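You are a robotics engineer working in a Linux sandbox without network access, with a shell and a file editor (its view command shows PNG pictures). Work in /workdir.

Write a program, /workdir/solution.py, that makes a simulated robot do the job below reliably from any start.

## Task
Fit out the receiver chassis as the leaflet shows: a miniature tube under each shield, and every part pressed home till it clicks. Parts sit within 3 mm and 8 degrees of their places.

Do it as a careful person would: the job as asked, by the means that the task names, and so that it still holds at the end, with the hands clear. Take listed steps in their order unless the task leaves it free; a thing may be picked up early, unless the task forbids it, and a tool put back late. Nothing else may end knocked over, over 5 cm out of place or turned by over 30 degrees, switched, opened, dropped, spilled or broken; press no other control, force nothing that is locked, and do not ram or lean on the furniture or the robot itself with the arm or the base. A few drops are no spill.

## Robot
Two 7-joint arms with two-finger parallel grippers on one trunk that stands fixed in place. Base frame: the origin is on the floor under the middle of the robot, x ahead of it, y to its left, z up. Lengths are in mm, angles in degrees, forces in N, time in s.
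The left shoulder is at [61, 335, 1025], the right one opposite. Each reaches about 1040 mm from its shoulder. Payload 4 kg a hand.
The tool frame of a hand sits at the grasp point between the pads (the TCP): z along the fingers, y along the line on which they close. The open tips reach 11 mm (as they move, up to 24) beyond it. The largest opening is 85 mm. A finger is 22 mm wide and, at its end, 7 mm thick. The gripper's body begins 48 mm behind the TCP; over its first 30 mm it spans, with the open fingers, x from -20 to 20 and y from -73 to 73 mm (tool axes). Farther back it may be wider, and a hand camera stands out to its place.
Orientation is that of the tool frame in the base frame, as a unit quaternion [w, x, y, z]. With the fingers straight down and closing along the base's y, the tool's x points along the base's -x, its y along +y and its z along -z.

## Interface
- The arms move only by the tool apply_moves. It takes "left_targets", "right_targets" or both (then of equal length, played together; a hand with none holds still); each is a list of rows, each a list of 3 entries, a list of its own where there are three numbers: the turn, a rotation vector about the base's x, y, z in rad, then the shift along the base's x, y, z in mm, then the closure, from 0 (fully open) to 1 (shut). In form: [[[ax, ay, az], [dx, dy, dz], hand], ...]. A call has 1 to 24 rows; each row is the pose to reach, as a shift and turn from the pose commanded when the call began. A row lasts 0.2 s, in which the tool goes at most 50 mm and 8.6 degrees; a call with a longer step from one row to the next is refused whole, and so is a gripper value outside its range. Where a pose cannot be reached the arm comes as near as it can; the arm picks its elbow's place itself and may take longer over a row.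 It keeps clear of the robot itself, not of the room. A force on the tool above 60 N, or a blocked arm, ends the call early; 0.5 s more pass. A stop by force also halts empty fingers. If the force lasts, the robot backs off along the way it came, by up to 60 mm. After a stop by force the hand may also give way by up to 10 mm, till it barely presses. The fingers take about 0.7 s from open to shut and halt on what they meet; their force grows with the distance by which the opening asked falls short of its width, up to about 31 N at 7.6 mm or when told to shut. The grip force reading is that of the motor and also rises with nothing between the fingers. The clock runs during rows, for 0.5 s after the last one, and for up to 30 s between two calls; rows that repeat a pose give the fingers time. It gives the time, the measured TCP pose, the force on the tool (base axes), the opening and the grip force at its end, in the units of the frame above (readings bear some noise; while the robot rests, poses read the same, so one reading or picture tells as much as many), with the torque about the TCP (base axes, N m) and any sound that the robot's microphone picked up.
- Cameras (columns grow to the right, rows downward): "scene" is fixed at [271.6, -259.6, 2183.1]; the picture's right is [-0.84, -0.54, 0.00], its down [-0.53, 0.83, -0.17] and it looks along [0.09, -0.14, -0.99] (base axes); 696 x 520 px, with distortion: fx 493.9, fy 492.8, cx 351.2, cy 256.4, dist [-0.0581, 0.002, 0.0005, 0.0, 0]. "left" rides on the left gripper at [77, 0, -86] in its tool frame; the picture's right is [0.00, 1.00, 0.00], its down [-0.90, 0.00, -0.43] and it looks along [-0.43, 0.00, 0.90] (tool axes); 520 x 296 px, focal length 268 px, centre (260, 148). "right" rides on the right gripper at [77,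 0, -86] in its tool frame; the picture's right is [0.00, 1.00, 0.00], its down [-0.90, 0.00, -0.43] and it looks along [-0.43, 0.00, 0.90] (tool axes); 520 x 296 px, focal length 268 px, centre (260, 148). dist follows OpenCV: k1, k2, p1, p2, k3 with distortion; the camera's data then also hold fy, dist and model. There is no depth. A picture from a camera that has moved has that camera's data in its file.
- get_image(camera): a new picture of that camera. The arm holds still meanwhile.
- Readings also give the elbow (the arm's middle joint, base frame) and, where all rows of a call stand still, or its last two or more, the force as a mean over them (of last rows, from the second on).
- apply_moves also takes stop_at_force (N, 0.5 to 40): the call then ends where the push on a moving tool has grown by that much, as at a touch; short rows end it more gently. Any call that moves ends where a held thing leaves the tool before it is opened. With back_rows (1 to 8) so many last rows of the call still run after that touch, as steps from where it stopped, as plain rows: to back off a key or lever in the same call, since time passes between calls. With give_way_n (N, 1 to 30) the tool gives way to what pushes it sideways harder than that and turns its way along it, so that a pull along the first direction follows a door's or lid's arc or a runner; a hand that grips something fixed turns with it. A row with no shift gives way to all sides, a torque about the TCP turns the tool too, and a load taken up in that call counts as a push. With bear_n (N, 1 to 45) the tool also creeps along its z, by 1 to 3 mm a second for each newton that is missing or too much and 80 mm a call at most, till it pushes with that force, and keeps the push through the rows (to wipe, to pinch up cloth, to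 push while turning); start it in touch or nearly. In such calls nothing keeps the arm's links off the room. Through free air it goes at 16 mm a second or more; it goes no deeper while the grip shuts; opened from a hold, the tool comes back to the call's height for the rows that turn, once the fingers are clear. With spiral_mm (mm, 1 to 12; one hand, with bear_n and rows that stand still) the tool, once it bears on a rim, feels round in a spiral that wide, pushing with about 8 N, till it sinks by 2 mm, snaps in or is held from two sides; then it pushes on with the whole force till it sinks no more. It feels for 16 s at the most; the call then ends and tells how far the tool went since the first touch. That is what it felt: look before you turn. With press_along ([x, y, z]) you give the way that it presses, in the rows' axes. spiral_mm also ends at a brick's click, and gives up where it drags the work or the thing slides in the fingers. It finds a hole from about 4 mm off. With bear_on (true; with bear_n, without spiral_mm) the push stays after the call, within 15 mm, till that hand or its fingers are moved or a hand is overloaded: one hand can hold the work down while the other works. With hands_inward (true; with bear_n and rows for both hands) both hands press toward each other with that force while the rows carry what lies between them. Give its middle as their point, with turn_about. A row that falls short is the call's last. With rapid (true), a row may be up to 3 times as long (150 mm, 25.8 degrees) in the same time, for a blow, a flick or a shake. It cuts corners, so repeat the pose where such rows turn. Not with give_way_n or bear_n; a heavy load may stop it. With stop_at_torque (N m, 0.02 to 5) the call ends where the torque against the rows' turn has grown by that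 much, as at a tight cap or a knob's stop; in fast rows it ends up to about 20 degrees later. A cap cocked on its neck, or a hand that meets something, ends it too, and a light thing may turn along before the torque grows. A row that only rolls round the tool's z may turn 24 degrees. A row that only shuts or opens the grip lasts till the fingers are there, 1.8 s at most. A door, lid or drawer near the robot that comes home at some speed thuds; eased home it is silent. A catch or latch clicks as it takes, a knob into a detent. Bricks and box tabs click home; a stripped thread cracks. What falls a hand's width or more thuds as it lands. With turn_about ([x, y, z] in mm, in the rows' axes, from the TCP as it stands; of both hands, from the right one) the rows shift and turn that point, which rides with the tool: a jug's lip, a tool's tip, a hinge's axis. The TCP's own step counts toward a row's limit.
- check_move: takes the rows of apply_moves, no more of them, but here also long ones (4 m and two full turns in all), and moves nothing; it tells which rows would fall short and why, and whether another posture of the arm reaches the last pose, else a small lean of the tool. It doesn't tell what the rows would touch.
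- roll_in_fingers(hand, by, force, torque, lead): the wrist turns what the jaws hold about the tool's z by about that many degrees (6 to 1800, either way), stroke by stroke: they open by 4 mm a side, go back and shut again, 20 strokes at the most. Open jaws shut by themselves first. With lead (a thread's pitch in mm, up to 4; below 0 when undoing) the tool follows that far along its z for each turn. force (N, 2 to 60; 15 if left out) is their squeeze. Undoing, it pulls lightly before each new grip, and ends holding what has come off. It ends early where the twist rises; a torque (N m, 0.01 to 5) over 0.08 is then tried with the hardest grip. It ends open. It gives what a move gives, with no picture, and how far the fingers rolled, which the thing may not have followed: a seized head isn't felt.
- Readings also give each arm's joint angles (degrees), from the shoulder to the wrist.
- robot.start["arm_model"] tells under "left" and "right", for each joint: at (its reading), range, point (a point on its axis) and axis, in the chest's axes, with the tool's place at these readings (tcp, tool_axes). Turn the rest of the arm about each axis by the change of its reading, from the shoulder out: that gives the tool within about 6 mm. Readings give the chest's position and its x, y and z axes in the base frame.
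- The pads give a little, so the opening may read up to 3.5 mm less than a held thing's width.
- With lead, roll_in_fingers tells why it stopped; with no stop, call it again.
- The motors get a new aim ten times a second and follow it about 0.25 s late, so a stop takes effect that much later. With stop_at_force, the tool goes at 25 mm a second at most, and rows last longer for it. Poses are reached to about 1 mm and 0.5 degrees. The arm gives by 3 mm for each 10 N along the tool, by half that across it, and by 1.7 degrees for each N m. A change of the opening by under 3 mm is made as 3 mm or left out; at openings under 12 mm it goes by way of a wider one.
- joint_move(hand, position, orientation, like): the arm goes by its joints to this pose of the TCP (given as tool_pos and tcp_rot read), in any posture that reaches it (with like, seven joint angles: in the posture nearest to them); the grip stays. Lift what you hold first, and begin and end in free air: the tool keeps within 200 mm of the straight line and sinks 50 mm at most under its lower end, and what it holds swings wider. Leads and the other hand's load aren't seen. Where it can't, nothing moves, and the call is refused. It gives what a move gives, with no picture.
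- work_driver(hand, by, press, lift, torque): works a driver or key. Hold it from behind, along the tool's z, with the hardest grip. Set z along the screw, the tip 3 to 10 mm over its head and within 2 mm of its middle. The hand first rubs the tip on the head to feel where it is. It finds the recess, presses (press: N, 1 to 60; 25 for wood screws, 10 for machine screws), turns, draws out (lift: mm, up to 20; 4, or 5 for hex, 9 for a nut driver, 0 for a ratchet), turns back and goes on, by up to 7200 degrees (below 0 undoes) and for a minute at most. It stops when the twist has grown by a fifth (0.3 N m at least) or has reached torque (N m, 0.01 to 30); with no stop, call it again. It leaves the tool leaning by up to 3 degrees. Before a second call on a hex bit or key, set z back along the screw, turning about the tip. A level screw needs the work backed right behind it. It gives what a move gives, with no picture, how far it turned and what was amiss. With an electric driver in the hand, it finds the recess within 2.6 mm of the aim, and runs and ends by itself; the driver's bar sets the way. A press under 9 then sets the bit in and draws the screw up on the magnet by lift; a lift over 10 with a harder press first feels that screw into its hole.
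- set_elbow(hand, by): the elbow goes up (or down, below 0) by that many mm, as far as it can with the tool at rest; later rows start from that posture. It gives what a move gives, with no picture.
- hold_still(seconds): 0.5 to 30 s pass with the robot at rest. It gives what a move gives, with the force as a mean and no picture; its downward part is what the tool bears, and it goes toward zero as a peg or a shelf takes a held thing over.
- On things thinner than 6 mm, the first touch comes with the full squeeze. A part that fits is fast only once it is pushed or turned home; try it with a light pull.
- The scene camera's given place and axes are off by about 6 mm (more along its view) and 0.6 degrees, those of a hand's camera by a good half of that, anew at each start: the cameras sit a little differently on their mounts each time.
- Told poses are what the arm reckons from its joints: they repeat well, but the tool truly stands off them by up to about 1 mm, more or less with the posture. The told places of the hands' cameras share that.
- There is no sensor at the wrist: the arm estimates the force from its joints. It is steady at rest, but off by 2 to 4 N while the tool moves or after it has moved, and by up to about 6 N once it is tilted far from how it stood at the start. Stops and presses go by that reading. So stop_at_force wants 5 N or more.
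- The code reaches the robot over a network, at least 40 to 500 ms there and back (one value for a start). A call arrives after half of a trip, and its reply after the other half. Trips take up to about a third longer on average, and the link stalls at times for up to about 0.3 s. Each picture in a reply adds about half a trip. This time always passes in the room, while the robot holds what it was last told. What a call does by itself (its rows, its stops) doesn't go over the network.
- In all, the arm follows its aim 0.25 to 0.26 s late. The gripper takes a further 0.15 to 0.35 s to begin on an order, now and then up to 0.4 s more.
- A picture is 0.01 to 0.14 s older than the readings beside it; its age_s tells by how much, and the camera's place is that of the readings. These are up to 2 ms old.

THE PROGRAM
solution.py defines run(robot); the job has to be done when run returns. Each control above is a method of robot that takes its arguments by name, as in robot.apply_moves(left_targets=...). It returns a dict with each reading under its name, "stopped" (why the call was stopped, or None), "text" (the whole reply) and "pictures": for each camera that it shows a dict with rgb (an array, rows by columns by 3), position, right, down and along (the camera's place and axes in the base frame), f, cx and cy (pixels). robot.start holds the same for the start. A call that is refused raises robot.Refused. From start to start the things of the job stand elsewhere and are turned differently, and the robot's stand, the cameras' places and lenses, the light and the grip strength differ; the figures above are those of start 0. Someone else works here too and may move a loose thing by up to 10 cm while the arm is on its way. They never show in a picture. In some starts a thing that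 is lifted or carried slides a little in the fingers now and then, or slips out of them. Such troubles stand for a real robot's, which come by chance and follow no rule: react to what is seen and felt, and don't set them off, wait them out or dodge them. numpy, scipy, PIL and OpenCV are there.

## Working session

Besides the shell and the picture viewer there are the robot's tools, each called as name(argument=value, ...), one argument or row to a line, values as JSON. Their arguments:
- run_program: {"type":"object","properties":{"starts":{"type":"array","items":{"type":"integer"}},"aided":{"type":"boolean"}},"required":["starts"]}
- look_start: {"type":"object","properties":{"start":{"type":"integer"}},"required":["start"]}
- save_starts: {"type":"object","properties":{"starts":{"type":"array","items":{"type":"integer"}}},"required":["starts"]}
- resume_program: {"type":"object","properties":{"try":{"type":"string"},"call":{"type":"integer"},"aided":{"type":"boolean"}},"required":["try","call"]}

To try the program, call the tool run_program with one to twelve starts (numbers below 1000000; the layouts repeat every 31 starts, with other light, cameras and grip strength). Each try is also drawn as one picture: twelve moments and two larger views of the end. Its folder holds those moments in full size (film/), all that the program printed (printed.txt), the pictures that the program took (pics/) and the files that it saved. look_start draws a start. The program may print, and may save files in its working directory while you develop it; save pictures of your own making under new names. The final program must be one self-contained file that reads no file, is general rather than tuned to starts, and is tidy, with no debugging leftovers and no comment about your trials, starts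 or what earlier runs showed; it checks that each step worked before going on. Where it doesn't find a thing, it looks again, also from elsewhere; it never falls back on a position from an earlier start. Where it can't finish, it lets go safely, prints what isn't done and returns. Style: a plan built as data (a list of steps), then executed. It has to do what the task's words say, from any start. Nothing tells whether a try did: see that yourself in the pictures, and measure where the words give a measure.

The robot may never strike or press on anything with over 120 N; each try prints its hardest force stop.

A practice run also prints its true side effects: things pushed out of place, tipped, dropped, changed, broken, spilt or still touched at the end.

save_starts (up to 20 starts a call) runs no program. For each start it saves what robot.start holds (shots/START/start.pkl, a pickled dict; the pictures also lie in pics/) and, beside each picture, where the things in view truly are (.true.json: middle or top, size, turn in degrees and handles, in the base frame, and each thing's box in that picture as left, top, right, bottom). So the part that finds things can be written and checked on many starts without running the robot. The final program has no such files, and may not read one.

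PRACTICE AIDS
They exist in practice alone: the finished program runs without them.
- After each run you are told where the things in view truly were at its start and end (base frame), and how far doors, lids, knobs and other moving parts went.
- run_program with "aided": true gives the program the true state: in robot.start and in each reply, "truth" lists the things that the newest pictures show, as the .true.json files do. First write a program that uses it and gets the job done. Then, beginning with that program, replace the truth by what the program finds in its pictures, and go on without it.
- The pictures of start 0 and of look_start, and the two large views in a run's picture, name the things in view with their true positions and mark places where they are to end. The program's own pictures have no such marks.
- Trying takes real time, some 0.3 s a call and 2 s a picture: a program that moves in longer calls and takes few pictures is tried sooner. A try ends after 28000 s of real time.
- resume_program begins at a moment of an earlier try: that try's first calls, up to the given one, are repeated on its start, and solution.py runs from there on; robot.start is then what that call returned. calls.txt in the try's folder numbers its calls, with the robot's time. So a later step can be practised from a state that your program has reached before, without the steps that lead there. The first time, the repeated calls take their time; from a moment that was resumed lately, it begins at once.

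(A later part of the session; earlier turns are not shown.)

```bash
cd /workdir && ls runs/012_start44 | head -100; cat runs/012_start44/log.txt | cut -c1-170
```

```text
calls.log
calls.txt
film
film.png
k001_look_capacitor.pkl
k002_grip_capacitor.pkl
k003_hover_capacitor.pkl
k004_look_talltube.pkl
k005_grip_talltube.pkl
k006_hover_talltube.pkl
k007_look_shorttube.pkl
k008_grip_shorttube.pkl
k009_hover_shorttube.pkl
k010_look_blacktube.pkl
k011_grip_blacktube.pkl
k012_hover_blacktube.pkl
k013_look_redtube.pkl
k014_grip_redtube.pkl
k015_hover_redtube.pkl
k016_look_miniaturetube.pkl
k017_grip_miniaturetube.pkl
k018_hover_miniaturetube.pkl
k019_look_miniaturetube.pkl
k020_grip_miniaturetube.pkl
k021_hover_miniaturetube.pkl
k022_look_miniaturetube.pkl
k023_grip_miniaturetube.pkl
k024_hover_miniaturetube.pkl
k025_look_miniaturetube.pkl
k026_grip_miniaturetube.pkl
k027_hover_miniaturetube.pkl
k028_look_shield.pkl
k029_grip_shield.pkl
k030_hover_shield.pkl
k031_look_shield.pkl
k032_grip_shield.pkl
k033_hover_shield.pkl
k034_look_shield.pkl
k035_grip_shield.pkl
k036_hover_shield.pkl
k037_fail_.pkl
k038_over_.pkl
k039_over_.pkl
k040_look_shield.pkl
k041_grip_shield.pkl
k042_hover_shield.pkl
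k043_fail_.pkl
k044_over_.pkl
k045_over_.pkl
k046_look_redcan.pkl
k047_grip_redcan.pkl
k048_hover_redcan.pkl
k049_look_yellowcan.pkl
k050_grip_yellowcan.pkl
k051_hover_yellowcan.pkl
k052_look_greencan.pkl
k053_grip_greencan.pkl
k054_hover_greencan.pkl
k055_look_knob.pkl
k056_grip_knob.pkl
k057_hover_knob.pkl
k058_look_knob.pkl
k059_grip_knob.pkl
k060_hover_knob.pkl
k061_look_knob.pkl
k062_grip_knob.pkl
k063_hover_knob.pkl
log.txt
pics
printed.txt
solution.py
find chassis 0.76 0.97 [659.8 -164.2 789.2] -0.40
calibrate 0.99 0.94 [0.7 -1.1 -0.8 1.0]
chassis [659.4 -165.8 788.2] -0.09 [0.0 0.0 0.0]
find rack 0.61 1.00 [711.4 -435.2 757.2] 6.32
calibrate 1.00 0.87 [-0.4 -0.4 -0.3 1.0]
chassis [659.4 -165.8 788.2] 0.26 [-1.7 -1.4 0.0]
find rack 0.73 0.93 [660.9 93.4 755.6] -9.71
take capacitor right 1.00 [0.4 -0.1 -0.6] 0.90 [0.1 -0.2 -0.0] [5.5 54.0 11.9 54.3 5.5 51.7 -36.5]
  gripped [0.0 -0.2 0.9] 34.90 [30.9] [-0.4 -0.1 1.7]
  hover 1.00 [0.8 0.1 -0.3] 34.90 [37.8 52.3 20.5 59.6 7.5 59.6 -68.9]
  aimed [0.7 -0.7 15.5] [0.2 0.3 0.6]
  in True [0.9 -0.5 7.6] [1.0 -0.4 -1.9] False
    press [0.0 0.0 0.1] [1.5 -0.5 1.8] [0.1 -0.0] False 34.90
    press [-0.1 0.1 0.1] [0.9 -0.7 6.2] [0.2 -0.1] False 34.90
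    press [-0.5 -0.1 -0.3] [0.9 -0.1 8.8] [0.4 -0.2] False 34.90
    press [-0.5 0.0 -0.9] [0.4 -0.1 10.9] [0.7 -0.2] False 34.90
    press [-0.7 -0.2 -1.5] [1.0 -0.1 13.1] [0.9 -0.2] False 34.90
    press [-0.7 -0.5 -2.3] [0.2 0.0 16.2] [1.3 -0.1] False 34.90
    press [-0.6 -0.3 -6.2] [1.7 0.1 14.5] [1.6 0.1] True 34.90
  home [0.3 -0.2 1.5] [2.5 0.1 -4.2] True
take tall tube right 1.00 [1.5 -0.4 0.4] 0.90 [-0.1 0.2 0.0] [21.6 57.5 -18.5 52.1 12.9 37.9 5.6]
  gripped [0.1 -0.3 0.2] 34.90 [30.8] [-0.1 1.3 -0.4]
  hover 0.98 [0.2 -0.5 -0.1] 34.90 [-19.2 49.2 -39.8 84.0 7.9 28.6 41.5]
  aimed [-0.2 0.2 15.5] [-1.0 1.6 0.8]
  in False [-0.1 0.1 2.4] [-1.0 -0.8 4.1] False
    press [0.0 0.1 -0.1] [-2.4 -1.4 8.0] [-0.1 -0.1] False 34.90
    press [-0.7 -0.2 0.0] [-1.0 -0.8 10.8] [-0.3 -0.3] False 34.90
    press [-0.8 -0.2 -0.1] [-2.3 -1.0 14.8] [-0.2 -0.3] False 34.90
    press [-0.5 -0.1 -1.2] [-1.8 -0.5 16.5] [-0.1 -0.3] True 34.90
  home [0.1 0.4 1.3] [-0.9 -0.6 2.6] True
take short tube right 1.00 [0.4 -0.5 -0.3] 0.96 [-0.1 0.7 -0.0] [-29.5 74.1 -44.0 23.0 8.2 77.5 74.2]
  gripped [0.2 -0.1 -0.5] 28.30 [30.1] [-1.5 0.7 -0.1]
  hover 1.00 [-0.5 0.4 -0.1] 28.30 [-24.5 50.8 -40.9 84.6 7.0 29.1 46.8]
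  aimed [0.1 -0.5 15.4] [0.1 0.8 0.3]
  in True [0.2 0.1 3.0] [0.5 0.1 0.1] False
    press [0.0 -0.1 -0.1] [1.2 0.1 3.2] [0.1 0.0] False 28.30
    press [-0.1 0.0 -0.2] [-0.2 -0.9 7.3] [0.2 0.1] False 28.30
    press [-0.3 0.0 -0.3] [-0.4 -0.9 11.0] [0.2 -0.0] False 28.30
    press [-0.5 -0.1 -0.4] [-1.0 -0.9 14.9] [0.3 -0.1] False 28.30
    press [-0.3 -0.5 -1.3] [1.5 -0.6 17.3] [0.4 -0.2] True 28.30
  home [0.6 -0.2 1.8] [1.6 0.0 -2.3] True
take black tube right 1.00 [-0.3 0.1 -0.3] 0.68 [0.2 0.5 -0.0] [24.4 59.0 -10.6 48.2 11.1 48.2 -3.3]
  gripped [0.2 -0.5 0.2] 25.60 [31.0] [0.5 0.8 0.5]
  hover 1.00 [0.2 -0.3 0.3] 25.60 [-15.7 46.3 -26.1 79.9 4.1 37.6 37.3]
  aimed [0.5 0.0 14.6] [-0.5 0.1 -1.0]
  in False [-0.2 0.4 2.2] [-0.8 1.3 3.3] False
    press [0.0 0.0 0.0] [-2.1 1.1 7.0] [-0.1 0.1] False 25.60
    press [-0.2 0.0 -0.1] [-0.9 1.0 10.5] [-0.3 0.2] False 25.60
    press [-0.3 -0.1 -0.3] [-1.0 0.8 14.6] [-0.3 0.3] False 25.60
    press [-0.1 0.3 -1.5] [-0.5 1.0 16.9] [-0.3 0.5] True 25.60
  home [0.2 0.7 0.7] [0.2 1.5 3.6] True
take red tube right 1.00 [-0.1 0.1 0.1] 0.58 [1.0 0.8 -0.0] [31.7 56.3 -3.4 51.1 9.7 53.6 -17.7]
  gripped [0.0 0.1 0.6] 26.00 [30.9] [0.9 -0.2 0.1]
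  hover 0.99 [-0.1 0.0 0.1] 26.00 [-12.7 44.6 -17.7 78.2 2.4 41.0 30.5]
  aimed [-0.2 0.2 14.9] [0.6 -0.1 0.3]
  in False [0.3 0.5 2.0] [1.3 0.8 1.9] False
    press [0.2 0.0 -0.1] [0.1 0.5 6.2] [0.1 0.1] False 26.00
    press [0.0 -0.1 -0.3] [0.3 0.6 9.7] [0.1 0.1] False 26.00
    press [-0.2 0.0 -0.5] [0.6 -0.2 12.7] [0.1 0.2] False 26.00
    press [0.3 0.4 -1.6] [0.7 0.4 16.0] [0.2 0.2] True 26.00
  home [1.2 1.0 0.4] [1.9 0.5 2.7] True
take miniature tube left 1.00 [0.1 -0.2 -0.2] 0.95 [-0.6 0.0 -0.0] [21.7 45.5 -6.8 74.0 12.3 47.0 -23.3]
  gripped [0.5 0.8 -0.1] 18.50 [30.7] [0.5 0.2 -2.4]
  hover 0.98 [-0.6 0.1 -0.1] 18.50 [34.9 53.1 -0.4 59.0 10.8 55.7 -40.4]
  aimed [-0.1 0.5 10.1] [1.0 1.2 -1.6]
  in False [0.9 -0.4 2.0] [-1.2 -1.6 3.3] False
    press [0.0 -0.1 -0.1] [-1.7 -0.4 6.8] [-0.1 -0.2] False 18.50
    press [-0.2 0.0 -0.1] [-1.5 -0.3 10.0] [-0.3 -0.2] False 18.50
    press [-0.3 0.1 -0.2] [-2.2 -0.4 12.5] [-0.4 -0.2] False 18.50
    press [-0.7 0.4 -1.3] [-1.2 0.5 14.9] [-0.5 -0.3] True 18.50
  home [0.7 -0.1 0.9] [-0.4 -1.0 1.3] True
take miniature tube right 1.00 [0.5 0.7 0.4] 0.91 [-0.1 -0.2 -0.0] [39.7 56.1 -8.9 51.2 17.9 61.7 -40.7]
  gripped [-0.7 0.1 -0.1] 18.50 [30.7] [0.0 -0.6 0.7]
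  hover 0.99 [0.8 0.2 0.0] 18.50 [9.1 43.7 -17.5 80.7 17.6 42.8 -11.8]
  aimed [-0.4 0.2 11.0] [0.2 -0.9 0.2]
  in True [0.2 0.5 2.2] [-0.6 0.5 0.8] False
    press [-0.1 -0.1 -0.1] [0.1 0.5 3.6] [-0.1 0.1] False 18.50
    press [-0.1 -0.1 -0.2] [-1.6 -0.2 8.0] [-0.0 0.1] False 18.50
    press [-0.3 -0.2 -0.3] [-1.9 -0.1 11.7] [-0.1 0.2] False 18.50
    press [-0.5 -0.3 -0.5] [-2.1 -0.2 15.2] [-0.2 0.2] False 18.50
    press [-0.7 -0.6 -1.3] [-0.5 -0.8 17.2] [-0.2 0.3] True 18.50
  home [0.0 0.0 1.1] [2.7 1.5 -2.1] True
take miniature tube right 1.00 [-0.1 0.6 -0.4] 0.81 [-0.3 0.5 -0.0] [-14.6 53.1 -16.3 57.9 13.2 65.6 6.4]
  gripped [0.2 0.0 0.6] 18.10 [30.7] [0.2 -1.1 0.1]
  hover 1.00 [-0.3 0.3 -0.4] 18.10 [4.8 47.1 -13.6 71.8 12.9 57.7 -20.2]
  aimed [0.2 0.6 9.9] [0.8 -1.5 0.1]
  in False [0.2 0.2 2.5] [-1.4 -0.9 4.4] False
    press [0.1 0.0 -0.1] [-1.3 -0.3 7.8] [-0.1 -0.1] False 18.10
    press [0.0 0.0 -0.1] [-1.6 -0.2 11.8] [-0.3 -0.1] False 18.10
    press [0.0 -0.4 -1.1] [-1.0 -1.1 14.4] [-0.5 -0.1] True 18.10
  home [0.4 -0.4 1.4] [0.0 0.0 2.7] True
take miniature tube right 1.00 [-0.2 -0.7 -0.0] 0.76 [0.1 0.5 -0.0] [-22.0 48.5 -17.1 68.0 13.0 60.5 11.2]
  gripped [-0.7 -0.1 -0.1] 18.50 [30.7] [1.5 -1.0 -0.6]
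  hover 1.00 [-0.4 -0.2 0.3] 18.50 [-4.8 45.4 -14.4 75.3 12.4 55.5 -11.3]
  aimed [1.0 0.3 9.8] [1.1 -1.3 -0.2]
  in False [0.2 -0.1 2.1] [0.9 -0.1 4.7] False
    press [0.1 0.0 -0.1] [0.1 -0.1 7.8] [0.1 -0.0] False 18.50
    press [-0.1 0.1 -0.2] [0.8 -0.4 11.4] [0.1 -0.0] False 18.50
    press [0.2 0.2 -1.2] [2.0 0.3 13.3] [0.2 -0.1] True 18.50
  home [0.8 -0.0 0.9] [1.5 0.6 2.7] True
take shield right 1.00 [0.1 -0.2 -0.2] 0.65 [-0.0 0.3 -0.0] [35.9 53.9 -9.3 53.8 15.3 65.6 -46.2]
  gripped [0.5 -0.4 0.0] 25.20 [30.4] [0.0 -0.4 1.1]
  hover 0.99 [0.6 -0.1 0.8] 25.20 [22.0 48.4 -14.1 58.4 15.9 65.2 -26.2]
  aimed [0.3 0.3 57.9] [-0.1 0.2 0.4]
  in False [-0.1 0.1 1.2] [-0.1 -1.2 1.9] False
    press [0.1 0.0 -0.1] [-0.1 -1.2 5.2] [-0.0 -0.1] False 25.20
    press [0.1 0.0 -0.2] [-0.1 -1.4 9.0] [-0.1 -0.2] False 25.20
    press [-0.4 -0.3 -1.9] [0.6 -1.2 10.5] [-0.1 -0.4] False 24.40
    press [-0.5 -0.3 -2.0] [-0.2 -1.7 13.6] [0.1 -0.4] False 24.40
    press [-0.2 -0.4 -2.9] [-0.4 -1.5 16.3] [0.3 -0.4] True 24.40
  home [0.2 -0.1 -1.6] [2.4 -0.6 0.6] True
take shield left 0.99 [-1.4 0.1 -0.3] 0.76 [0.4 -0.2 -0.0] [11.9 41.3 -8.2 82.8 1.9 36.7 11.6]
  gripped [-0.2 0.4 -0.6] 24.80 [30.6] [0.2 1.3 -0.9]
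  hover 0.99 [-1.1 -0.2 -1.0] 24.80 [40.9 53.0 2.8 50.2 5.4 58.0 -21.1]
  aimed [-0.5 0.0 58.0] [-0.3 -1.6 -0.3]
  in False [0.4 -0.3 2.0] [1.2 -0.3 1.7] False
    press [0.0 0.1 -0.1] [0.2 -0.2 4.8] [0.1 -0.0] False 24.80
    press [-0.2 0.2 -0.2] [0.7 0.0 7.6] [0.1 -0.1] False 24.80
    press [-0.1 0.1 -0.3] [-0.3 0.8 10.9] [0.3 -0.2] False 24.80
    press [-0.3 0.1 -0.5] [0.4 0.5 13.0] [0.3 -0.1] False 24.80
    press [0.0 0.2 -1.2] [1.3 0.4 15.2] [0.5 -0.1] True 24.80
  home [1.3 -0.4 0.9] [3.1 -1.2 0.1] True
take shield right 1.00 [-0.1 0.5 -0.0] 0.71 [0.3 -0.1 -0.0] [-9.9 44.5 -1.6 71.9 0.0 58.7 15.1]
  gripped [-0.1 0.1 0.4] 25.60 [30.8] [0.5 -1.4 0.1]
  hover 1.00 [0.2 0.1 0.3] 25.60 [12.3 42.6 0.8 67.7 0.5 64.8 -11.3]
  aimed [0.2 -0.7 58.0] [-0.1 -1.2 -0.1]
  in True [0.5 0.3 1.9] [1.8 -0.8 1.4] False
    press [0.1 0.0 -0.1] [1.8 -0.7 5.7] [0.2 -0.1] False 25.60
    press [0.1 0.0 -0.1] [0.7 -1.0 9.6] [0.3 -0.2] False 25.60
    press [0.2 -0.1 -0.2] [0.6 -0.7 13.3] [0.4 -0.3] False 25.60
    press [0.0 0.0 -1.9] [1.4 -0.9 14.4] [0.3 -0.3] False 25.60
    press [-0.3 -0.1 -4.1] [1.2 -0.9 14.3] [0.5 -0.4] False 25.60
    press [-0.2 -0.1 -7.6] [1.1 -0.3 13.6] [0.7 -0.4] False 25.60
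    press [0.4 -0.2 -9.9] [0.3 -0.3 13.2] [0.9 -0.4] False 25.60
    press [0.0 -0.3 -12.5] [0.7 -0.7 13.2] [0.8 -0.4] False 25.60
    press [-0.2 -0.3 -15.8] [0.8 -0.4 13.6] [0.8 -0.3] False 25.60
    press [0.4 -0.2 -19.8] [0.0 0.6 13.6] [1.0 -0.2] False 25.60
    press [0.0 -0.1 -22.8] [0.4 0.1 13.8] [0.8 -0.1] False 25.60
    press [0.2 -0.3 -25.6] [0.0 0.1 14.1] [0.9 -0.0] False 25.60
    press [0.4 0.0 -28.0] [0.8 -0.1 13.9] [0.8 0.1] False 25.60
    press [0.1 -0.2 -31.5] [0.7 -0.2 13.8] [0.7 0.1] False 25.60
    press [0.0 0.2 -32.5] [0.4 -0.5 15.5] [0.8 0.1] False 25.60
    press [0.0 0.2 -32.5] [-1.4 -0.9 20.1] [0.8 0.0] False 25.60
  home [0.1 -0.1 -29.6] [0.3 -0.3 -0.2] False
FAIL the shield did not click
take shield right 1.00 [0.4 -0.3 0.1] 0.54 [-0.0 0.4 -0.0] [-12.3 53.9 -0.4 52.1 -1.7 69.4 19.0]
  gripped [0.9 -0.4 0.6] 25.60 [30.7] [1.0 -1.1 0.5]
  hover 0.94 [-0.4 -0.4 0.3] 25.60 [4.1 41.4 1.7 70.1 -0.8 63.9 -2.3]
  aimed [-0.0 -0.6 58.6] [1.3 -1.1 0.9]
  in True [0.3 0.5 2.1] [-0.6 0.1 -0.1] False
    press [-0.3 -0.1 -0.2] [-0.1 0.4 3.6] [-0.1 0.0] False 25.60
    press [-0.8 0.2 -0.1] [0.9 0.0 7.3] [0.1 0.1] False 25.60
    press [-0.7 0.2 -0.3] [-0.6 -0.2 12.2] [0.5 0.0] False 25.60
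    press [-0.3 0.0 -1.9] [0.2 0.2 13.8] [0.7 -0.1] False 25.60
    press [-0.3 0.0 -4.5] [0.2 0.3 13.5] [0.8 -0.1] False 25.60
    press [-0.6 -0.1 -7.7] [0.2 0.9 13.7] [1.0 -0.0] False 25.60
    press [-0.3 -0.2 -10.4] [-0.3 0.6 14.1] [1.2 0.1] False 25.60
    press [-0.4 0.0 -13.7] [-1.0 0.7 13.7] [1.3 0.2] False 25.60
    press [0.0 0.0 -17.4] [-0.7 0.6 13.4] [1.4 0.3] False 25.60
    press [0.0 -0.3 -20.1] [-0.4 0.7 13.2] [1.3 0.4] False 25.60
    press [0.2 0.0 -23.2] [-0.2 0.6 12.6] [1.3 0.5] False 25.60
    press [0.2 0.2 -25.9] [-0.1 -0.3 13.4] [1.2 0.6] False 25.60
    press [0.1 0.2 -28.5] [-0.7 1.1 12.7] [1.1 0.5] False 25.60
    press [-0.3 0.4 -31.2] [0.6 0.0 13.4] [1.0 0.5] False 25.60
    press [0.1 0.2 -33.3] [-2.1 0.4 16.2] [1.1 0.4] False 25.60
    press [0.0 0.2 -33.3] [-2.0 0.8 19.7] [0.9 0.3] False 25.60
  home [0.4 0.7 -30.9] [2.1 1.1 -0.6] False
FAIL the shield did not click
take red can right 1.00 [-0.1 0.6 0.3] 0.53 [0.3 -0.2 -0.0] [-7.5 55.4 -0.5 50.5 -2.2 64.2 14.4]
  gripped [-0.5 -0.4 0.2] 22.10 [30.8] [0.4 -0.7 -0.5]
  hover 0.93 [0.8 0.5 -0.1] 22.10 [26.6 47.6 3.5 68.0 1.7 55.3 -25.2]
  aimed [-1.1 -0.1 11.7] [1.1 -0.8 -0.5]
  in True [0.9 -0.0 2.9] [0.7 -0.7 1.0] False
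    press [-0.2 0.0 -0.1] [1.0 -0.5 4.0] [0.1 -0.1] False 22.10
    press [-0.4 -0.1 -0.2] [1.1 -0.6 7.2] [0.2 -0.1] False 22.10
    press [-0.4 -0.1 -0.3] [-0.5 -1.4 11.6] [0.5 -0.1] False 22.10
    press [-0.5 -0.2 -0.5] [-1.4 -0.7 15.2] [0.6 -0.2] False 22.10
    press [-0.5 -0.2 -1.6] [0.0 0.1 17.9] [0.7 -0.2] True 22.10
  home [1.0 0.1 1.3] [2.9 0.6 -1.3] True
take yellow can left 1.00 [-0.3 -0.2 0.1] 0.97 [0.4 -0.1 -0.0] [21.8 42.8 1.7 85.4 11.4 22.5 -20.6]
  gripped [-0.2 -0.8 0.4] 22.10 [30.7] [0.0 0.6 -1.8]
  hover 0.91 [-1.1 -0.2 -0.8] 22.10 [53.9 59.6 14.8 50.3 11.6 51.1 -54.1]
  aimed [-0.7 -0.4 11.2] [0.0 -1.6 -2.9]
  in True [-0.3 -0.2 8.6] [0.4 0.3 2.5] False
    press [-0.1 0.1 -0.3] [-1.0 1.7 5.9] [0.0 0.0] False 22.10
    press [-0.3 0.1 -0.4] [-0.6 1.4 8.6] [-0.0 0.2] False 22.10
    press [-0.9 0.2 -0.5] [-1.2 0.8 10.7] [0.0 0.3] False 22.10
    press [-1.0 0.4 -0.6] [-1.6 0.4 13.0] [0.3 0.3] False 22.10
    press [-1.2 0.4 -0.9] [-1.1 0.7 14.4] [0.5 0.1] False 22.10
    press [-0.1 0.5 -1.7] [0.6 -0.3 16.0] [0.9 0.1] True 22.10
  home [0.8 -0.1 6.7] [3.2 -1.3 -0.5] True
take green can right 1.00 [-0.4 -1.0 -0.0] 0.53 [0.4 0.3 -0.0] [-12.2 53.8 0.3 55.3 -6.2 56.8 21.3]
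  gripped [0.3 -0.5 0.2] 22.10 [30.8] [0.1 -1.3 -1.2]
  hover 0.86 [0.8 0.5 0.4] 22.10 [11.1 38.9 4.8 87.6 -2.1 38.8 -5.7]
  aimed [0.0 -0.5 11.5] [1.1 -0.7 -0.1]
  in True [-0.2 -0.2 3.4] [-0.9 -0.3 2.1] False
    press [0.0 -0.1 -0.1] [-1.1 -0.1 5.4] [-0.1 -0.0] False 22.10
    press [-0.2 -0.1 -0.2] [-1.4 0.0 9.0] [-0.2 -0.0] False 22.10
    press [-0.5 -0.1 -0.3] [-0.8 -0.3 12.7] [-0.3 0.0] False 22.10
    press [-0.7 -0.1 -0.2] [-2.4 -0.7 17.3] [-0.1 0.0] False 22.10
    press [-0.6 -0.2 -1.5] [-1.7 -0.1 19.6] [-0.1 0.0] True 22.10
  home [-0.1 -0.4 2.0] [-0.6 0.4 -0.5] True
take knob right 1.00 [1.6 0.6 -0.1] 0.57 [-0.0 0.2 -0.0] [46.1 53.4 9.4 60.2 -4.1 63.4 -48.4]
  gripped [-0.5 -0.1 0.5] 23.90 [31.3] [1.0 0.2 0.2]
  hover 0.99 [-0.2 -0.4 0.1] 23.90 [29.4 45.4 5.6 75.1 -2.0 54.9 -25.1]
  aimed [0.0 -0.6 15.3] [0.5 -1.4 -0.3]
  in True [0.6 0.2 3.0] [-0.7 -0.6 1.6] False
    press [-0.4 -0.1 -0.1] [-0.5 -0.6 5.3] [-0.1 -0.1] False 23.90
    press [-0.5 -0.2 -0.2] [0.0 -0.5 8.9] [0.0 -0.1] False 23.90
    press [-0.5 -0.1 -0.3] [-1.6 -1.2 13.7] [0.2 -0.1] False 23.90
    press [-0.3 -0.3 -1.5] [-1.8 -0.9 16.6] [0.3 -0.1] True 23.90
  home [0.6 0.0 1.5] [2.7 1.3 -0.6] True
take knob right 1.00 [-0.1 0.7 -0.8] 0.57 [-0.0 -0.0 -0.0] [-10.9 40.8 -0.2 86.7 -2.0 47.6 18.1]
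  gripped [-0.1 -0.3 0.4] 23.90 [30.7] [0.1 -0.5 -0.7]
  hover 0.83 [-0.1 0.4 -0.0] 23.90 [19.9 41.7 4.0 82.9 -1.7 50.8 -15.9]
  aimed [0.1 0.2 15.5] [1.0 -0.7 0.4]
  in True [0.3 0.3 14.0] [-0.5 0.0 0.6] False
    press [-1.0 -0.7 -3.7] [0.4 0.0 -0.4] [-0.1 0.0] False 23.90
    press [-0.5 -0.2 -6.1] [-0.2 -0.3 -0.9] [0.4 0.3] False 23.90
    press [-0.4 -0.6 -9.5] [0.0 -0.3 -0.7] [0.6 0.3] False 23.90
    press [-0.4 -0.4 -11.4] [-2.5 -1.0 0.1] [0.7 0.5] False 23.90
    press [-0.5 -0.4 -11.5] [-3.7 -1.3 5.5] [0.6 0.6] False 23.90
    press [-0.5 -0.4 -11.6] [-3.5 -1.0 8.2] [0.5 0.6] False 23.90
    press [-0.6 -0.5 -11.6] [-3.5 -1.1 12.1] [0.3 0.7] False 23.90
    press [-0.6 -0.5 -11.9] [-2.4 -2.0 16.0] [0.2 0.8] False 23.90
    press [-0.8 -0.7 -14.9] [-1.2 -2.0 15.7] [0.2 0.8] True 23.90
  home [-0.2 -0.4 -0.9] [1.9 1.6 -3.4] True
take knob right 1.00 [-0.2 0.2 0.1] 0.57 [-0.1 -0.2 -0.0] [49.2 57.1 8.2 52.7 0.1 63.9 -45.2]
  gripped [-0.2 -0.0 0.3] 23.50 [30.6] [0.3 -1.8 0.1]
  hover 0.74 [0.1 -0.1 0.1] 23.50 [6.1 36.6 -1.8 94.5 0.3 38.7 2.6]
  aimed [-0.6 -0.3 15.6] [0.1 -0.7 -0.2]
  in True [0.4 -0.4 3.0] [-0.3 -0.4 1.4] False
    press [0.2 0.0 -0.1] [-1.6 -0.5 6.0] [-0.0 -0.0] False 23.50
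    press [-0.1 0.1 -0.2] [0.2 -0.5 9.1] [-0.3 -0.1] False 23.50
    press [-0.1 0.1 -0.3] [0.2 -0.3 13.1] [-0.2 -0.2] False 23.50
    press [-0.6 0.5 -1.9] [0.4 0.1 15.4] [-0.2 -0.3] True 23.50
  home [0.2 0.0 1.1] [2.4 -1.5 -0.9] True
```

```bash
cd /workdir && cat > dev/summ.py <<'EOF'
import sys,re,glob
import numpy as np
def vecs(l): return [np.array([float(x) for x in v.split()]) for v in re.findall(r'\[([^\]]*)\]',l)]
for d in sys.argv[1:]:
    print('==',d)
    cur=None;out=[]
    for l in open(d+'/log.txt'):
        if l.startswith('take'):
            m=re.match(r'take (.*) (left|right)',l); cur=dict(n=m.group(1)[:6]+' '+m.group(2)[0],p=[],x=''); out.append(cur)
        elif cur is None: continue
        elif l.startswith('  gripped'): cur['gf']=vecs(l)[1][0]
        elif l.startswith('  in'): cur['in']=vecs(l)[0][2]
        elif l.startswith('    press'): v=vecs(l); cur['p'].append((v[0][2],v[1][2]))
        elif l.startswith('  home'): cur['home']=vecs(l)[0][2]; cur['ok']='True' in l
        elif '!!' in l: cur['x']+=l.strip()[:60]
    s=''
    for c in out:
        if not c['p']: print('   ',c); continue
        f=max(p[1] for p in c['p'])
        s+='%s gf%.0f in%.1f F%.0f h%.1f %s%s| '%(c['n'],c['gf'],c['in'],f,c['home'],'' if c['ok'] else 'NO',c['x'])
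    print(s)
EOF
python3 dev/summ.py runs/012_start4[5-9] runs/012_start5[0-5]
```

```text
== runs/012_start45
capaci r gf37 in8.3 F17 h0.4 | tall t r gf37 in2.6 F18 h1.5 | short  r gf37 in1.8 F16 h0.6 | black  r gf37 in9.8 F22 h0.7 | red tu r gf37 in1.6 F18 h0.6 | miniat l gf36 in2.8 F14 h1.5 | miniat r gf37 in1.4 F17 h0.2 | miniat r gf37 in2.0 F15 h0.9 | miniat r gf37 in1.1 F20 h-0.1 | shield r gf37 in1.2 F14 h-0.1 | shield r gf37 in2.3 F16 h1.0 | shield r gf37 in1.8 F15 h0.5 | shield r gf37 in0.9 F14 h-0.5 | red ca r gf37 in2.4 F20 h1.3 | yellow l gf37 in4.0 F16 h2.5 | green  r gf37 in2.2 F14 h0.9 | knob r gf37 in2.3 F18 h1.2 | knob r gf37 in2.4 F16 h1.2 | knob r gf37 in2.5 F16 h1.5 | 
== runs/012_start46
capaci r gf30 in9.2 F16 h2.9 | tall t r gf30 in3.5 F18 h2.3 | short  r gf30 in5.2 F18 h3.7 | black  r gf30 in3.2 F18 h1.6 | red tu r gf30 in2.9 F16 h1.5 | miniat l gf29 in0.7 F14 h-0.6 | miniat r gf30 in3.6 F18 h2.4 | miniat r gf30 in3.3 F16 h2.2 | miniat r gf30 in2.1 F15 h1.1 | shield l gf30 in2.5 F16 h1.1 | shield l gf30 in2.1 F14 h0.6 | shield r gf29 in2.6 F14 h-24.1 | shield r gf30 in1.8 F14 h-30.0 | red ca r gf30 in2.3 F13 h1.1 | yellow l gf30 in2.8 F17 h1.5 | green  r gf30 in3.2 F15 h1.9 | knob r gf29 in4.0 F15 h2.3 | knob r gf30 in2.5 F17 h1.2 | knob r gf30 in2.8 F16 h1.2 | 
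== runs/012_start47
capaci r gf42 in6.9 F16 h1.0 | tall t r gf42 in1.1 F16 h-0.1 | short  r gf42 in1.9 F19 h0.6 | black  r gf42 in2.9 F19 h1.7 | red tu r gf42 in1.8 F15 h0.6 | miniat l gf42 in2.7 F16 h1.5 | miniat r gf42 in2.4 F17 h1.1 | miniat r gf42 in2.5 F16 h1.2 | miniat r gf42 in1.8 F16 h0.8 | shield r gf42 in1.4 F17 h0.3 | shield l gf42 in3.3 F14 h2.1 | shield r gf42 in3.0 F17 h1.6 | shield r gf42 in2.1 F19 h0.5 | red ca r gf42 in1.5 F19 h0.4 | yellow l gf42 in2.0 F17 h0.6 | green  r gf42 in2.8 F18 h1.5 | knob r gf42 in1.5 F19 h0.6 | knob r gf42 in2.9 F14 h1.7 | knob r gf42 in2.9 F20 h1.8 | 
== runs/012_start48
capaci r gf28 in6.9 F14 h0.8 | tall t r gf28 in3.2 F18 h1.7 | short  r gf28 in4.0 F18 h2.5 | black  r gf28 in3.2 F16 h2.0 | red tu r gf28 in2.5 F16 h1.1 | miniat l gf28 in1.4 F14 h0.4 | miniat r gf28 in2.2 F18 h1.2 | miniat r gf28 in2.3 F17 h1.1 | miniat r gf28 in6.1 F15 h1.2 | shield r gf28 in2.6 F19 h-29.4 NO| shield r gf28 in1.6 F20 h0.0 | shield r gf28 in2.1 F15 h-28.7 | shield r gf28 in2.1 F23 h-29.5 NO| red ca r gf28 in3.7 F16 h2.3 | yellow r gf27 in3.0 F15 h1.5 | green  r gf28 in2.7 F15 h1.7 | knob r gf28 in14.1 F16 h1.9 | knob r gf28 in2.2 F15 h0.9 | knob r gf28 in13.5 F19 h1.3 | 
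== runs/012_start49
capaci r gf34 in7.3 F15 h0.5 | tall t r gf34 in2.0 F15 h1.0 | short  r gf34 in0.9 F19 h0.1 | black  r gf34 in2.5 F16 h1.3 | red tu r gf34 in1.8 F15 h0.6 | miniat l gf34 in2.1 F18 h1.2 | miniat r gf34 in5.0 F4 h0.5 | miniat r gf34 in1.1 F18 h0.2 | miniat r gf34 in1.2 F19 h-0.1 | shield r gf34 in2.0 F16 h0.3 | shield r gf34 in1.3 F17 h0.1 | shield r gf34 in1.1 F16 h-0.2 | shield r gf34 in1.5 F13 h-0.0 | red ca r gf33 in2.4 F18 h1.3 | yellow l gf34 in5.4 F16 h0.4 | green  r gf34 in3.3 F15 h2.1 | knob r gf34 in2.5 F15 h1.2 | knob r gf34 in13.0 F18 h1.4 | knob r gf34 in13.4 F13 h1.5 | 
== runs/012_start50
capaci r gf31 in6.6 F17 h0.3 | tall t l gf30 in1.6 F16 h0.1 | short  r gf30 in3.0 F15 h1.3 | black  r gf29 in2.0 F18 h0.7 | red tu r gf30 in2.1 F18 h1.0 | miniat l gf30 in2.6 F17 h1.4 | miniat r gf30 in2.5 F18 h1.3 | miniat r gf30 in2.5 F16 h1.4 | miniat r gf30 in2.5 F17 h1.4 | shield l gf29 in8.8 F8 h3.5 !! 398.30 None pop| shield l gf30 in2.7 F16 h1.5 | shield r gf30 in1.4 F13 h-19.6 | shield r gf30 in1.8 F14 h-18.3 | red ca r gf30 in1.7 F17 h0.4 | yellow l gf30 in2.2 F17 h0.8 | green  r gf29 in2.7 F16 h1.5 | knob r gf30 in3.8 F14 h2.4 | knob r gf30 in2.5 F14 h1.1 | knob r gf30 in2.7 F18 h-0.8 | 
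== runs/012_start51
capaci r gf38 in10.2 F16 h1.5 | tall t r gf39 in2.2 F19 h1.2 | short  r gf39 in2.0 F19 h0.6 | black  r gf39 in2.5 F15 h1.2 | red tu r gf39 in3.1 F17 h1.8 | miniat l gf39 in4.5 F16 h3.2 | miniat r gf38 in3.2 F13 h2.1 | miniat r gf39 in1.9 F14 h0.6 | miniat r gf39 in1.6 F12 h0.5 | shield r gf39 in1.8 F14 h0.6 | shield l gf39 in3.1 F15 h1.8 | shield r gf39 in7.0 F17 h0.7 | shield r gf39 in1.6 F14 h0.5 | red ca r gf40 in5.8 F15 h0.4 | yellow l gf39 in3.5 F16 h2.3 | green  r gf39 in2.3 F18 h0.9 | knob r gf38 in3.1 F20 h2.1 | knob r gf38 in14.0 F17 h1.6 | knob r gf38 in2.8 F18 h1.4 | 
== runs/012_start52
capaci r gf33 in10.0 F14 h1.6 | tall t r gf33 in1.4 F16 h0.3 | short  r gf33 in10.8 F15 h1.2 | black  r gf32 in1.1 F21 h-0.2 | red tu r gf33 in3.0 F15 h2.0 | miniat l gf33 in2.8 F13 h1.7 | miniat r gf33 in2.0 F13 h0.7 | miniat r gf33 in4.7 F19 h0.6 | miniat r gf33 in2.1 F16 h0.9 | shield r gf32 in1.5 F15 h0.5 | shield r gf33 in2.4 F13 h1.1 | shield r gf33 in1.3 F14 h-2.2 | shield r gf33 in0.6 F16 h-0.6 | red ca r gf32 in2.6 F16 h1.1 | yellow l gf33 in7.6 F12 h5.9 | green  r gf32 in2.3 F16 h0.7 | knob r gf33 in3.3 F14 h2.0 | knob r gf33 in3.1 F14 h1.4 | knob r gf33 in2.9 F16 h1.7 | 
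== runs/012_start53
capaci r gf41 in6.5 F14 h0.9 | tall t r gf41 in2.5 F18 h1.1 | short  r gf41 in2.0 F16 h0.8 | black  r gf41 in2.1 F14 h1.1 | red tu r gf41 in2.1 F17 h0.9 | miniat l gf41 in1.8 F14 h0.5 | miniat l gf41 in1.8 F17 h0.5 | miniat r gf41 in2.0 F15 h0.7 | miniat r gf41 in1.8 F13 h0.5 | shield r gf41 in1.4 F16 h0.1 | shield l gf41 in1.6 F15 h0.6 | shield r gf41 in2.2 F17 h1.0 | shield r gf41 in1.9 F16 h0.7 | red ca r gf41 in2.5 F17 h1.2 | yellow l gf40 in2.3 F16 h1.1 | green  r gf40 in2.4 F15 h1.3 | knob r gf41 in2.7 F14 h1.4 | knob r gf41 in13.4 F18 h1.5 | knob r gf41 in3.1 F19 h1.8 | 
== runs/012_start54
    {'n': 'capaci r', 'p': [], 'x': '!! 76.30 stopped in row 10 (right hand): the held thing left', 'gf': np.float64(24.1)}
tall t l gf24 in3.1 F18 h1.9 | short  r gf24 in2.5 F18 h1.3 | black  r gf24 in2.1 F17 h0.8 | red tu r gf24 in2.2 F16 h1.0 | miniat l gf24 in2.5 F16 h1.1 | miniat r gf24 in5.0 F18 h0.8 | miniat r gf24 in2.0 F17 h1.0 | miniat r gf24 in2.0 F14 h0.7 | shield r gf24 in1.4 F15 h-0.6 | shield l gf24 in1.6 F12 h0.4 | shield r gf24 in2.1 F21 h-30.0 NO| shield r gf24 in1.7 F22 h-29.6 NO| red ca r gf24 in2.4 F14 h1.1 | yellow l gf24 in3.7 F17 h2.4 | green  r gf23 in2.6 F15 h1.1 | knob r gf24 in13.3 F18 h0.9 | knob r gf24 in10.9 F16 h-1.4 | knob r gf23 in13.4 F19 h1.4 | 
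== runs/012_start55
capaci r gf42 in10.8 F16 h2.8 | tall t r gf42 in2.6 F17 h1.3 | short  r gf42 in1.4 F14 h0.3 | black  r gf42 in2.4 F18 h1.2 | red tu r gf42 in2.0 F18 h0.6 | miniat l gf42 in1.8 F16 h0.7 | miniat r gf42 in2.2 F17 h1.1 | miniat r gf41 in0.3 F17 h-0.7 | miniat r gf42 in1.6 F16 h0.4 | shield r gf42 in1.2 F14 h-0.2 | shield r gf42 in1.8 F16 h0.3 | shield r gf42 in1.9 F18 h0.4 | shield r gf42 in1.9 F16 h0.4 | red ca r gf41 in3.7 F14 h2.3 | yellow r gf42 in2.5 F15 h1.3 | green  r gf42 in2.2 F15 h1.2 | knob r gf42 in2.4 F17 h1.2 | knob r gf42 in-0.2 F16 h-1.5 | knob r gf42 in13.6 F19 h1.5 | 
```

```bash
cd /workdir && grep -n -A42 "^# take yellow can" runs/012_start44/calls.log | cut -c1-200; echo; grep -n -A30 "^# take capacitor" runs/012_start54/calls.log | cut -c1-220
```

```text
466:# take yellow can left
467-l t=450.2 n=2 {} p=[709.6 111.2 835.7] op=28.8 gf=0.1 F=[-0.1  0.1 -1.8] None None
468-l t=452.1 n=7 {'stop_at_force': 8} p=[709.7 109.6 803.8] op=28.8 gf=0.2 F=[ 0.8  0.2 -1.6] None None
469-l t=453.3 n=1 {} p=[709.3 109.9 804.9] op=22.1 gf=30.7 F=[ 0.   0.6 -1.8] None None
470-#   gripped 22.1
471-l t=454.6 n=3 {} p=[709.7 110.2 818.9] op=22.1 gf=30.9 F=[ 1.2 -0.4 -3.8] None None
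472-      T yellow coil can c=[718. 110. 791.] tilt=0 yaw=-99.0 rel=[-6.7 -1.  28.3]
473-l t=457.8 n=13 {} p=[ 647.4 -166.1  865.4] op=22.1 gf=31.7 F=[ 1.6 -0.9 -2.1] None None
474-      T yellow coil can c=[ 656. -165.  832.] tilt=2 yaw=-91.0 rel=[-9.1 -1.1 33.3]
475-#   hover 0.9071428571428571
476-l t=459.1 n=3 {} p=[ 648.  -165.9  855.5] op=22.1 gf=31.0 F=[-0.2 -1.  -1.7] None None
477-      T yellow coil can c=[ 657. -165.  822.] tilt=3 yaw=-90.0 rel=[-9.  -0.6 33.5]
478-l t=460.4 n=2 {} p=[ 646.7 -166.7  850.4] op=22.1 gf=30.5 F=[ 0.  -1.6 -2.9] None None
479-      T yellow coil can c=[ 655. -166.  817.] tilt=2 yaw=-90.0 rel=[-9.3 -0.3 33.2]
480-#   aimed
481-l t=462.1 n=7 {'stop_at_force': 6} p=[ 647.1 -166.5  847.8] op=22.1 gf=30.4 F=[ 0.4 -1.3 -0.4] stopped in row 5 (left hand): the force on the tool changed by as much as was asked; the commanded po
482-      T yellow coil can c=[ 655. -166.  815.] tilt=2 yaw=-90.0 rel=[-9.3 -0.1 32.5]
483-#   in True
484-l t=463.0 n=1 {} p=[ 647.  -166.4  847.5] op=22.1 gf=30.6 F=[-1.   0.1  3. ] None None
485-l t=463.8 n=1 {} p=[ 646.8 -166.4  847.4] op=22.1 gf=30.5 F=[-0.6 -0.2  5.7] None None
486-l t=464.5 n=1 {} p=[ 646.2 -166.3  847.3] op=22.1 gf=30.5 F=[-1.2 -0.8  7.8] None None
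487-      T yellow coil can c=[ 655. -166.  814.] tilt=3 yaw=-90.0 rel=[-9.1 -0.2 33.2]
488-l t=465.3 n=1 {} p=[ 646.1 -166.1  847.2] op=22.1 gf=30.4 F=[-1.6 -1.2 10.1] None None
489-l t=466.1 n=1 {} p=[ 645.9 -166.1  846.9] op=22.1 gf=30.7 F=[-1.1 -0.9 11.5] None None
490-l t=466.8 n=1 {} p=[ 647.  -166.   846.1] op=22.1 gf=31.1 F=[ 0.6 -1.9 13.1] None snap
491-      T yellow coil can c=[ 655. -165.  813.] tilt=1 yaw=-90.0 rel=[-10.   -1.1  32.6]
492-l t=468.0 n=3 {} p=[ 647.7 -165.9  845.9] op=22.1 gf=31.0 F=[ 3.2 -2.9 -3.4] None None
493-      T yellow coil can c=[ 656. -165.  813.] tilt=0 yaw=-90.0 rel=[-9.3 -0.9 32.7]
494-#   home
495-l t=469.2 n=1 {} p=[ 647.1 -166.   846.9] op=28.8 gf=0.0 F=[ 0.1 -2.6 -2.6] None None
496-l t=470.3 n=3 {} p=[ 646.6 -165.7  881.5] op=28.8 gf=0.0 F=[ 2.6 -0.8 -5. ] None None
497-l t=474.6 n=18 {} p=[ 499.7  430.2 1050.5] op=28.8 gf=0.1 F=[ 0.6 -0.5 -3.4] None None
498-r t=480.1 n=13 {} p=[ 762.3 -454.7  872.5] op=48.7 gf=0.0 F=[ 0.5 -1.1  0.1] None None
499-# take green can right
500-r t=481.2 n=2 {} p=[ 762.6 -454.6  838.2] op=28.8 gf=0.1 F=[0.7 0.  0.7] None None
501-r t=483.2 n=7 {'stop_at_force': 8} p=[ 762.5 -455.2  806.7] op=28.8 gf=0.0 F=[ 0.1 -1.3 -1.2] None None
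502-r t=484.5 n=1 {} p=[ 762.9 -455.7  806.8] op=22.1 gf=30.8 F=[ 0.1 -1.3 -1.2] None None
503-#   gripped 22.1
504-r t=485.8 n=3 {} p=[ 762.7 -455.7  821.6] op=22.1 gf=30.9 F=[-0.4 -2.2 -1.4] None None
505-      T green coil can c=[ 766. -455.  792.] tilt=0 yaw=-83.0 rel=[-4.3 -0.3 29.5]
506-r t=488.6 n=11 {} p=[ 651.7 -253.7  865.6] op=22.1 gf=30.5 F=[ 0.5 -1.2  0.2] None None
507-      T green coil can c=[ 655. -253.  836.] tilt=0 yaw=-89.0 rel=[-4.4 -0.6 29.5]
508-#   hover 0.8607594936708861

40:# take capacitor right
41-r t=68.5 n=2 {} p=[ 766.7 -399.4  862.6] op=41.2 gf=0.1 F=[-0.3 -1.4 -0.7] None None
42-r t=70.7 n=7 {'stop_at_force': 8} p=[ 767.8 -398.7  828.4] op=41.2 gf=0.0 F=[-0.2 -1.8 -0.1] None None
43-r t=72.0 n=1 {} p=[ 767.8 -398.7  828.7] op=34.8 gf=24.1 F=[-0.1 -0.9  0.2] None None
44-#   gripped 34.8
45-r t=73.5 n=3 {} p=[ 768.1 -399.3  847.4] op=34.4 gf=23.1 F=[ 0.6 -1.3  1.5] None None
46-r t=76.3 n=11 {} p=[ 714.8 -151.4  895.6] op=0.0 gf=13.3 F=[-0.5 -0.8  0.1] stopped in row 10 (right hand): the held thing left the tool; the commanded pose is now the measured one None
47-      T filter capacitor c=[ 744. -127.  806.] tilt=80 yaw=79.0 rel=[ 5.3  0.2 97.2]
48-# FAIL the right arm stopped: stopped in row 10 (right hand): the held thing left the tool; the commanded pose is now the measured one
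49-r t=79.2 n=1 {} p=[ 714.7 -151.5  895.6] op=42.8 gf=0.1 F=[-0.5 -0.9  0. ] None None
50-      T filter capacitor c=[ 774. -106.  778.] tilt=36 yaw=-122.0 rel=[ 30.2   3.6 136. ]
51-r t=80.3 n=2 {} p=[ 714.2 -151.8  960. ] op=42.8 gf=0.0 F=[ 0.7 -0.5 -1.3] None None
52-r t=82.2 n=6 {} p=[ 649.9 -100.8  997.1] op=85.2 gf=0.0 F=[ 1.  -1.  -0.6] None None
53-r t=85.0 n=5 {} p=[ 648.6 -298.3  996.2] op=85.2 gf=0.1 F=[ 1.1 -1.   0.1] None None
54-r t=88.2 n=7 {} p=[ 500.7 -431.1 1050. ] op=85.2 gf=0.0 F=[ 0.  -0.6 -0.2] None None
55-l t=94.2 n=15 {} p=[770.6 137.3 906.7] op=61.2 gf=0.0 F=[0.9 0.8 2.3] None None
56-# take tall tube left
57-l t=95.6 n=2 {} p=[770.2 136.3 874. ] op=41.2 gf=0.1 F=[ 1.1 -1.4  0.9] None None
58-l t=98.3 n=10 {'stop_at_force': 8} p=[770.3 136.9 827. ] op=41.2 gf=0.0 F=[1.2 0.  2.4] None None
59-l t=99.6 n=1 {} p=[770.2 137.  827. ] op=34.8 gf=23.7 F=[0.8 0.  2.7] None None
60-#   gripped 34.8
61-l t=101.2 n=3 {} p=[770.3 137.1 845.7] op=34.8 gf=23.8 F=[1.6 0.  2.3] None None
62-      T tall glass tube c=[778. 134. 812.] tilt=0 yaw=-86.0 rel=[-9.7 -0.3 33.4]
63-l t=104.5 n=13 {} p=[ 704.8 -156.3  892.9] op=34.8 gf=23.7 F=[ 1.3 -0.7  2.9] None None
64-      T tall glass tube c=[ 712. -160.  859.] tilt=0 yaw=-90.0 rel=[-10.2  -0.2  33.4]
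65-#   hover 0.9712230215827338
66-l t=106.1 n=3 {} p=[ 704.3 -157.2  881.7] op=34.8 gf=23.4 F=[ 0.7 -1.5  2.2] None None
67-      T tall glass tube c=[ 711. -161.  847.] tilt=0 yaw=-90.0 rel=[-10.7   0.   34. ]
68-l t=107.2 n=2 {} p=[ 704.7 -157.   877.8] op=34.8 gf=23.3 F=[ 0.5 -2.   1.8] None None
69-      T tall glass tube c=[ 712. -161.  844.] tilt=0 yaw=-90.0 rel=[-9.9  0.2 33.4]
70-#   aimed
```

```bash
cd /workdir && cat dev/off.py dev/view.py; ls runs/012_start54 | head -12; grep -n -B3 -A22 "in True" runs/012_start50/log.txt | sed -n '/shield left/,+14p' | head -40; grep -n -B14 -A6 "pop" runs/012_start50/calls.log | cut -c1-200
```

```text
import sys,glob,pickle,time,re
for f in sorted(glob.glob('/workdir/src/[a-z]_*.py')): exec(compile(open(f).read(),f,'exec'))
np.set_printoptions(precision=2,suppress=True,linewidth=200)
CAMR=np.array([[0,1,0],[-.9026,0,-.4305],[-.4305,0,.9026]]).T
class FA:
    def __init__(s): s.mount=pose([76.8,0,-85.2],Rotation.from_matrix(CAMR).as_matrix()); s.load=None; s.m0=s.mount.copy()
    def err(s): d=inverse(s.m0)@s.mount; return np.r_[d[:3,3],turn_vector(d[:3,:3])]
def loadpic(f,arm):
    p=pickle.load(open(f,'rb')); arm.pose=pose(p['tcp'],p['R']); arm.opening=p['open']; return Picture(p,arm)
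def p4(t): return np.r_[t.position,yaw_of(t.pose)]
def overlay(pic,wanted,things,S=2,reach=2,fingers=False):
    im=cv2.resize(np.uint8(pic.rgb[:,:,::-1]),None,fx=S,fy=S,interpolation=cv2.INTER_CUBIC)
    things=wanted+[t for t in things if t not in wanted]
    if fingers:
        for t,pts,px,mix in pic.paint(things)[1]:
            if t is None: cv2.polylines(im,[np.int32(np.round((px+.5)*S-.5))],True,(255,128,0),1)
    o,P,N,M=pic.outlines(wanted,things)
    if len(o):
        g=pic.edges(P,N,M,reach)
        for q,k in zip(pic.pixels(P),g):
            cv2.circle(im,tuple(np.round((q+.5)*S-.5).astype(int).tolist()),1,(0,255,0) if abs(k)<1 else (0,255,255) if np.isfinite(k) else (0,0,255),-1)
    return im
def mosaic(ims,cols,out='/workdir/v/a.png'):
    ims=list(ims)
    while len(ims)%cols: ims.append(ims[0]*0)
    cv2.imwrite(out,np.vstack([np.hstack(ims[i:i+cols]) for i in range(0,len(ims),cols)]))
def packed(side,rack):
    return [Thing(n,KINDS[n],rack.pose@pose((x,y,0))) for x,row in zip(RACK_ROWS,PACKING[side]) for y,n in zip((25,-25),row) if n]
import sys,pickle,cv2,numpy as np
# usage: view.py out scale cols files...
out,scale,cols=sys.argv[1],float(sys.argv[2]),int(sys.argv[3])
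ims=[]
for f in sys.argv[4:]:
    im=pickle.load(open(f,'rb'))['rgb'][:,:,::-1] if f.endswith('pkl') else cv2.imread(f)
    im=cv2.resize(np.ascontiguousarray(im),None,fx=scale,fy=scale,interpolation=cv2.INTER_CUBIC)
    cv2.putText(im,f.split('/')[-1],(5,15),0,0.5,(0,255,255),1)
    ims.append(im)
while len(ims)%cols: ims.append(ims[0]*0)
cv2.imwrite(out,np.vstack([np.hstack(ims[i:i+cols]) for i in range(0,len(ims),cols)]))
calls.log
calls.txt
film
film.png
k001_look_capacitor.pkl
k002_grip_capacitor.pkl
k003_fail_.pkl
k004_over_.pkl
k005_over_.pkl
k006_look_talltube.pkl
k007_grip_talltube.pkl
k008_hover_talltube.pkl
106-take shield left 1.00 [-2.8 -0.7 -0.4] 0.73 [-0.1 -0.1 -0.0] [26.1 47.0 -1.0 68.6 11.5 52.2 -40.7]
107-  gripped [0.4 0.4 -0.1] 25.50 [29.3] [0.9 0.3 1.4]
108-  hover 1.00 [1.2 0.2 -1.2] 25.50 [34.4 50.3 -1.9 54.3 11.3 63.8 -40.2]
109-  aimed [0.5 -0.5 58.5] [2.3 0.0 0.4]
110:  in True [-0.1 0.4 8.8] [0.3 -1.1 1.0] False
111-    press [-0.2 0.1 -0.1] [0.6 -1.1 3.9] [0.0 -0.1] False 25.50
112-    press [-0.2 0.1 -0.1] [-0.5 -0.3 7.6] [0.2 -0.3] False 25.50
113-      !! 398.30 None pop
114-    press [-0.8 -0.8 -5.6] [1.1 -3.3 3.7] [0.2 -0.3] False 25.50
115-    press [-0.5 -0.9 -5.8] [-1.2 -1.9 7.6] [0.6 -0.3] True 25.50
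116-  home [-0.5 -0.7 3.5] [0.7 -2.7 0.4] True
117-take shield left 0.99 [0.1 -0.4 -1.0] 0.72 [0.6 -0.1 -0.0] [13.7 45.8 -8.0 73.7 12.2 41.5 -14.0]
118-  gripped [0.1 0.1 0.2] 24.40 [29.6] [1.6 1.0 -0.6]
119-  hover 1.00 [-1.0 -0.1 -0.1] 24.40 [37.6 53.2 -5.6 50.7 13.5 57.7 -26.5]
120-  aimed [0.7 0.1 57.7] [2.4 -0.2 0.8]
308-      T tube shield c=[668.  74. 789.] tilt=0 yaw=-83.0 rel=[-2.9 -0.2 27.5]
309-l t=388.0 n=7 {} p=[649.3 -32.8 916.1] op=25.5 gf=29.5 F=[1.1 0.6 0.1] None None
310-      T tube shield c=[653. -32. 889.] tilt=0 yaw=-90.0 rel=[-3.3 -0.8 27.1]
311-#   hover 1.0
312-l t=389.9 n=3 {} p=[650.9 -32.5 904.1] op=25.5 gf=29.9 F=[ 2.1 -0.3  0.6] None None
313-      T tube shield c=[655. -32. 877.] tilt=0 yaw=-90.0 rel=[-3.  -0.7 27.2]
314-l t=391.2 n=2 {} p=[651.1 -32.7 900.1] op=25.5 gf=29.6 F=[2.3 0.  0.4] None None
315-      T tube shield c=[655. -32. 872.] tilt=0 yaw=-90.0 rel=[-3.5 -0.8 28.1]
316-#   aimed
317-l t=395.1 n=15 {'stop_at_force': 6} p=[650.7 -32.2 850.4] op=25.5 gf=29.8 F=[ 2.6 -1.1  1.4] stopped in row 15 (left hand): the force on the tool changed by as much as was asked; the commanded pos
318-      T tube shield c=[655. -32. 823.] tilt=0 yaw=-90.0 rel=[-2.8 -0.1 27.6]
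319-#   in True
320-l t=396.2 n=1 {} p=[650.5 -32.1 850.3] op=25.5 gf=29.4 F=[ 2.9 -1.1  4.3] None None
321-l t=397.2 n=1 {} p=[650.5 -32.1 850.3] op=25.5 gf=30.2 F=[ 1.8 -0.3  8. ] None None
322:l t=398.3 n=1 {} p=[649.9 -33.  844.8] op=25.5 gf=29.6 F=[ 3.4 -3.3  4.1] None pop
323-      T tube shield c=[655. -33. 818.] tilt=2 yaw=-91.0 rel=[-2.1 -0.  27.2]
324-l t=399.4 n=1 {} p=[650.2 -33.1 844.6] op=25.5 gf=29.8 F=[ 1.1 -1.9  8. ] None snap
325-l t=400.9 n=3 {} p=[650.2 -33.2 845.1] op=25.5 gf=30.0 F=[ 3.  -2.7  0.8] None None
326-#   home
327-l t=402.7 n=1 {} p=[649.8 -32.6 845.9] op=32.8 gf=0.0 F=[ 1.3 -0.7  0.2] None None
328-      T tube shield c=[656. -33. 817.] tilt=0 yaw=-94.0 rel=[-1.5  0.4 29.5]
```

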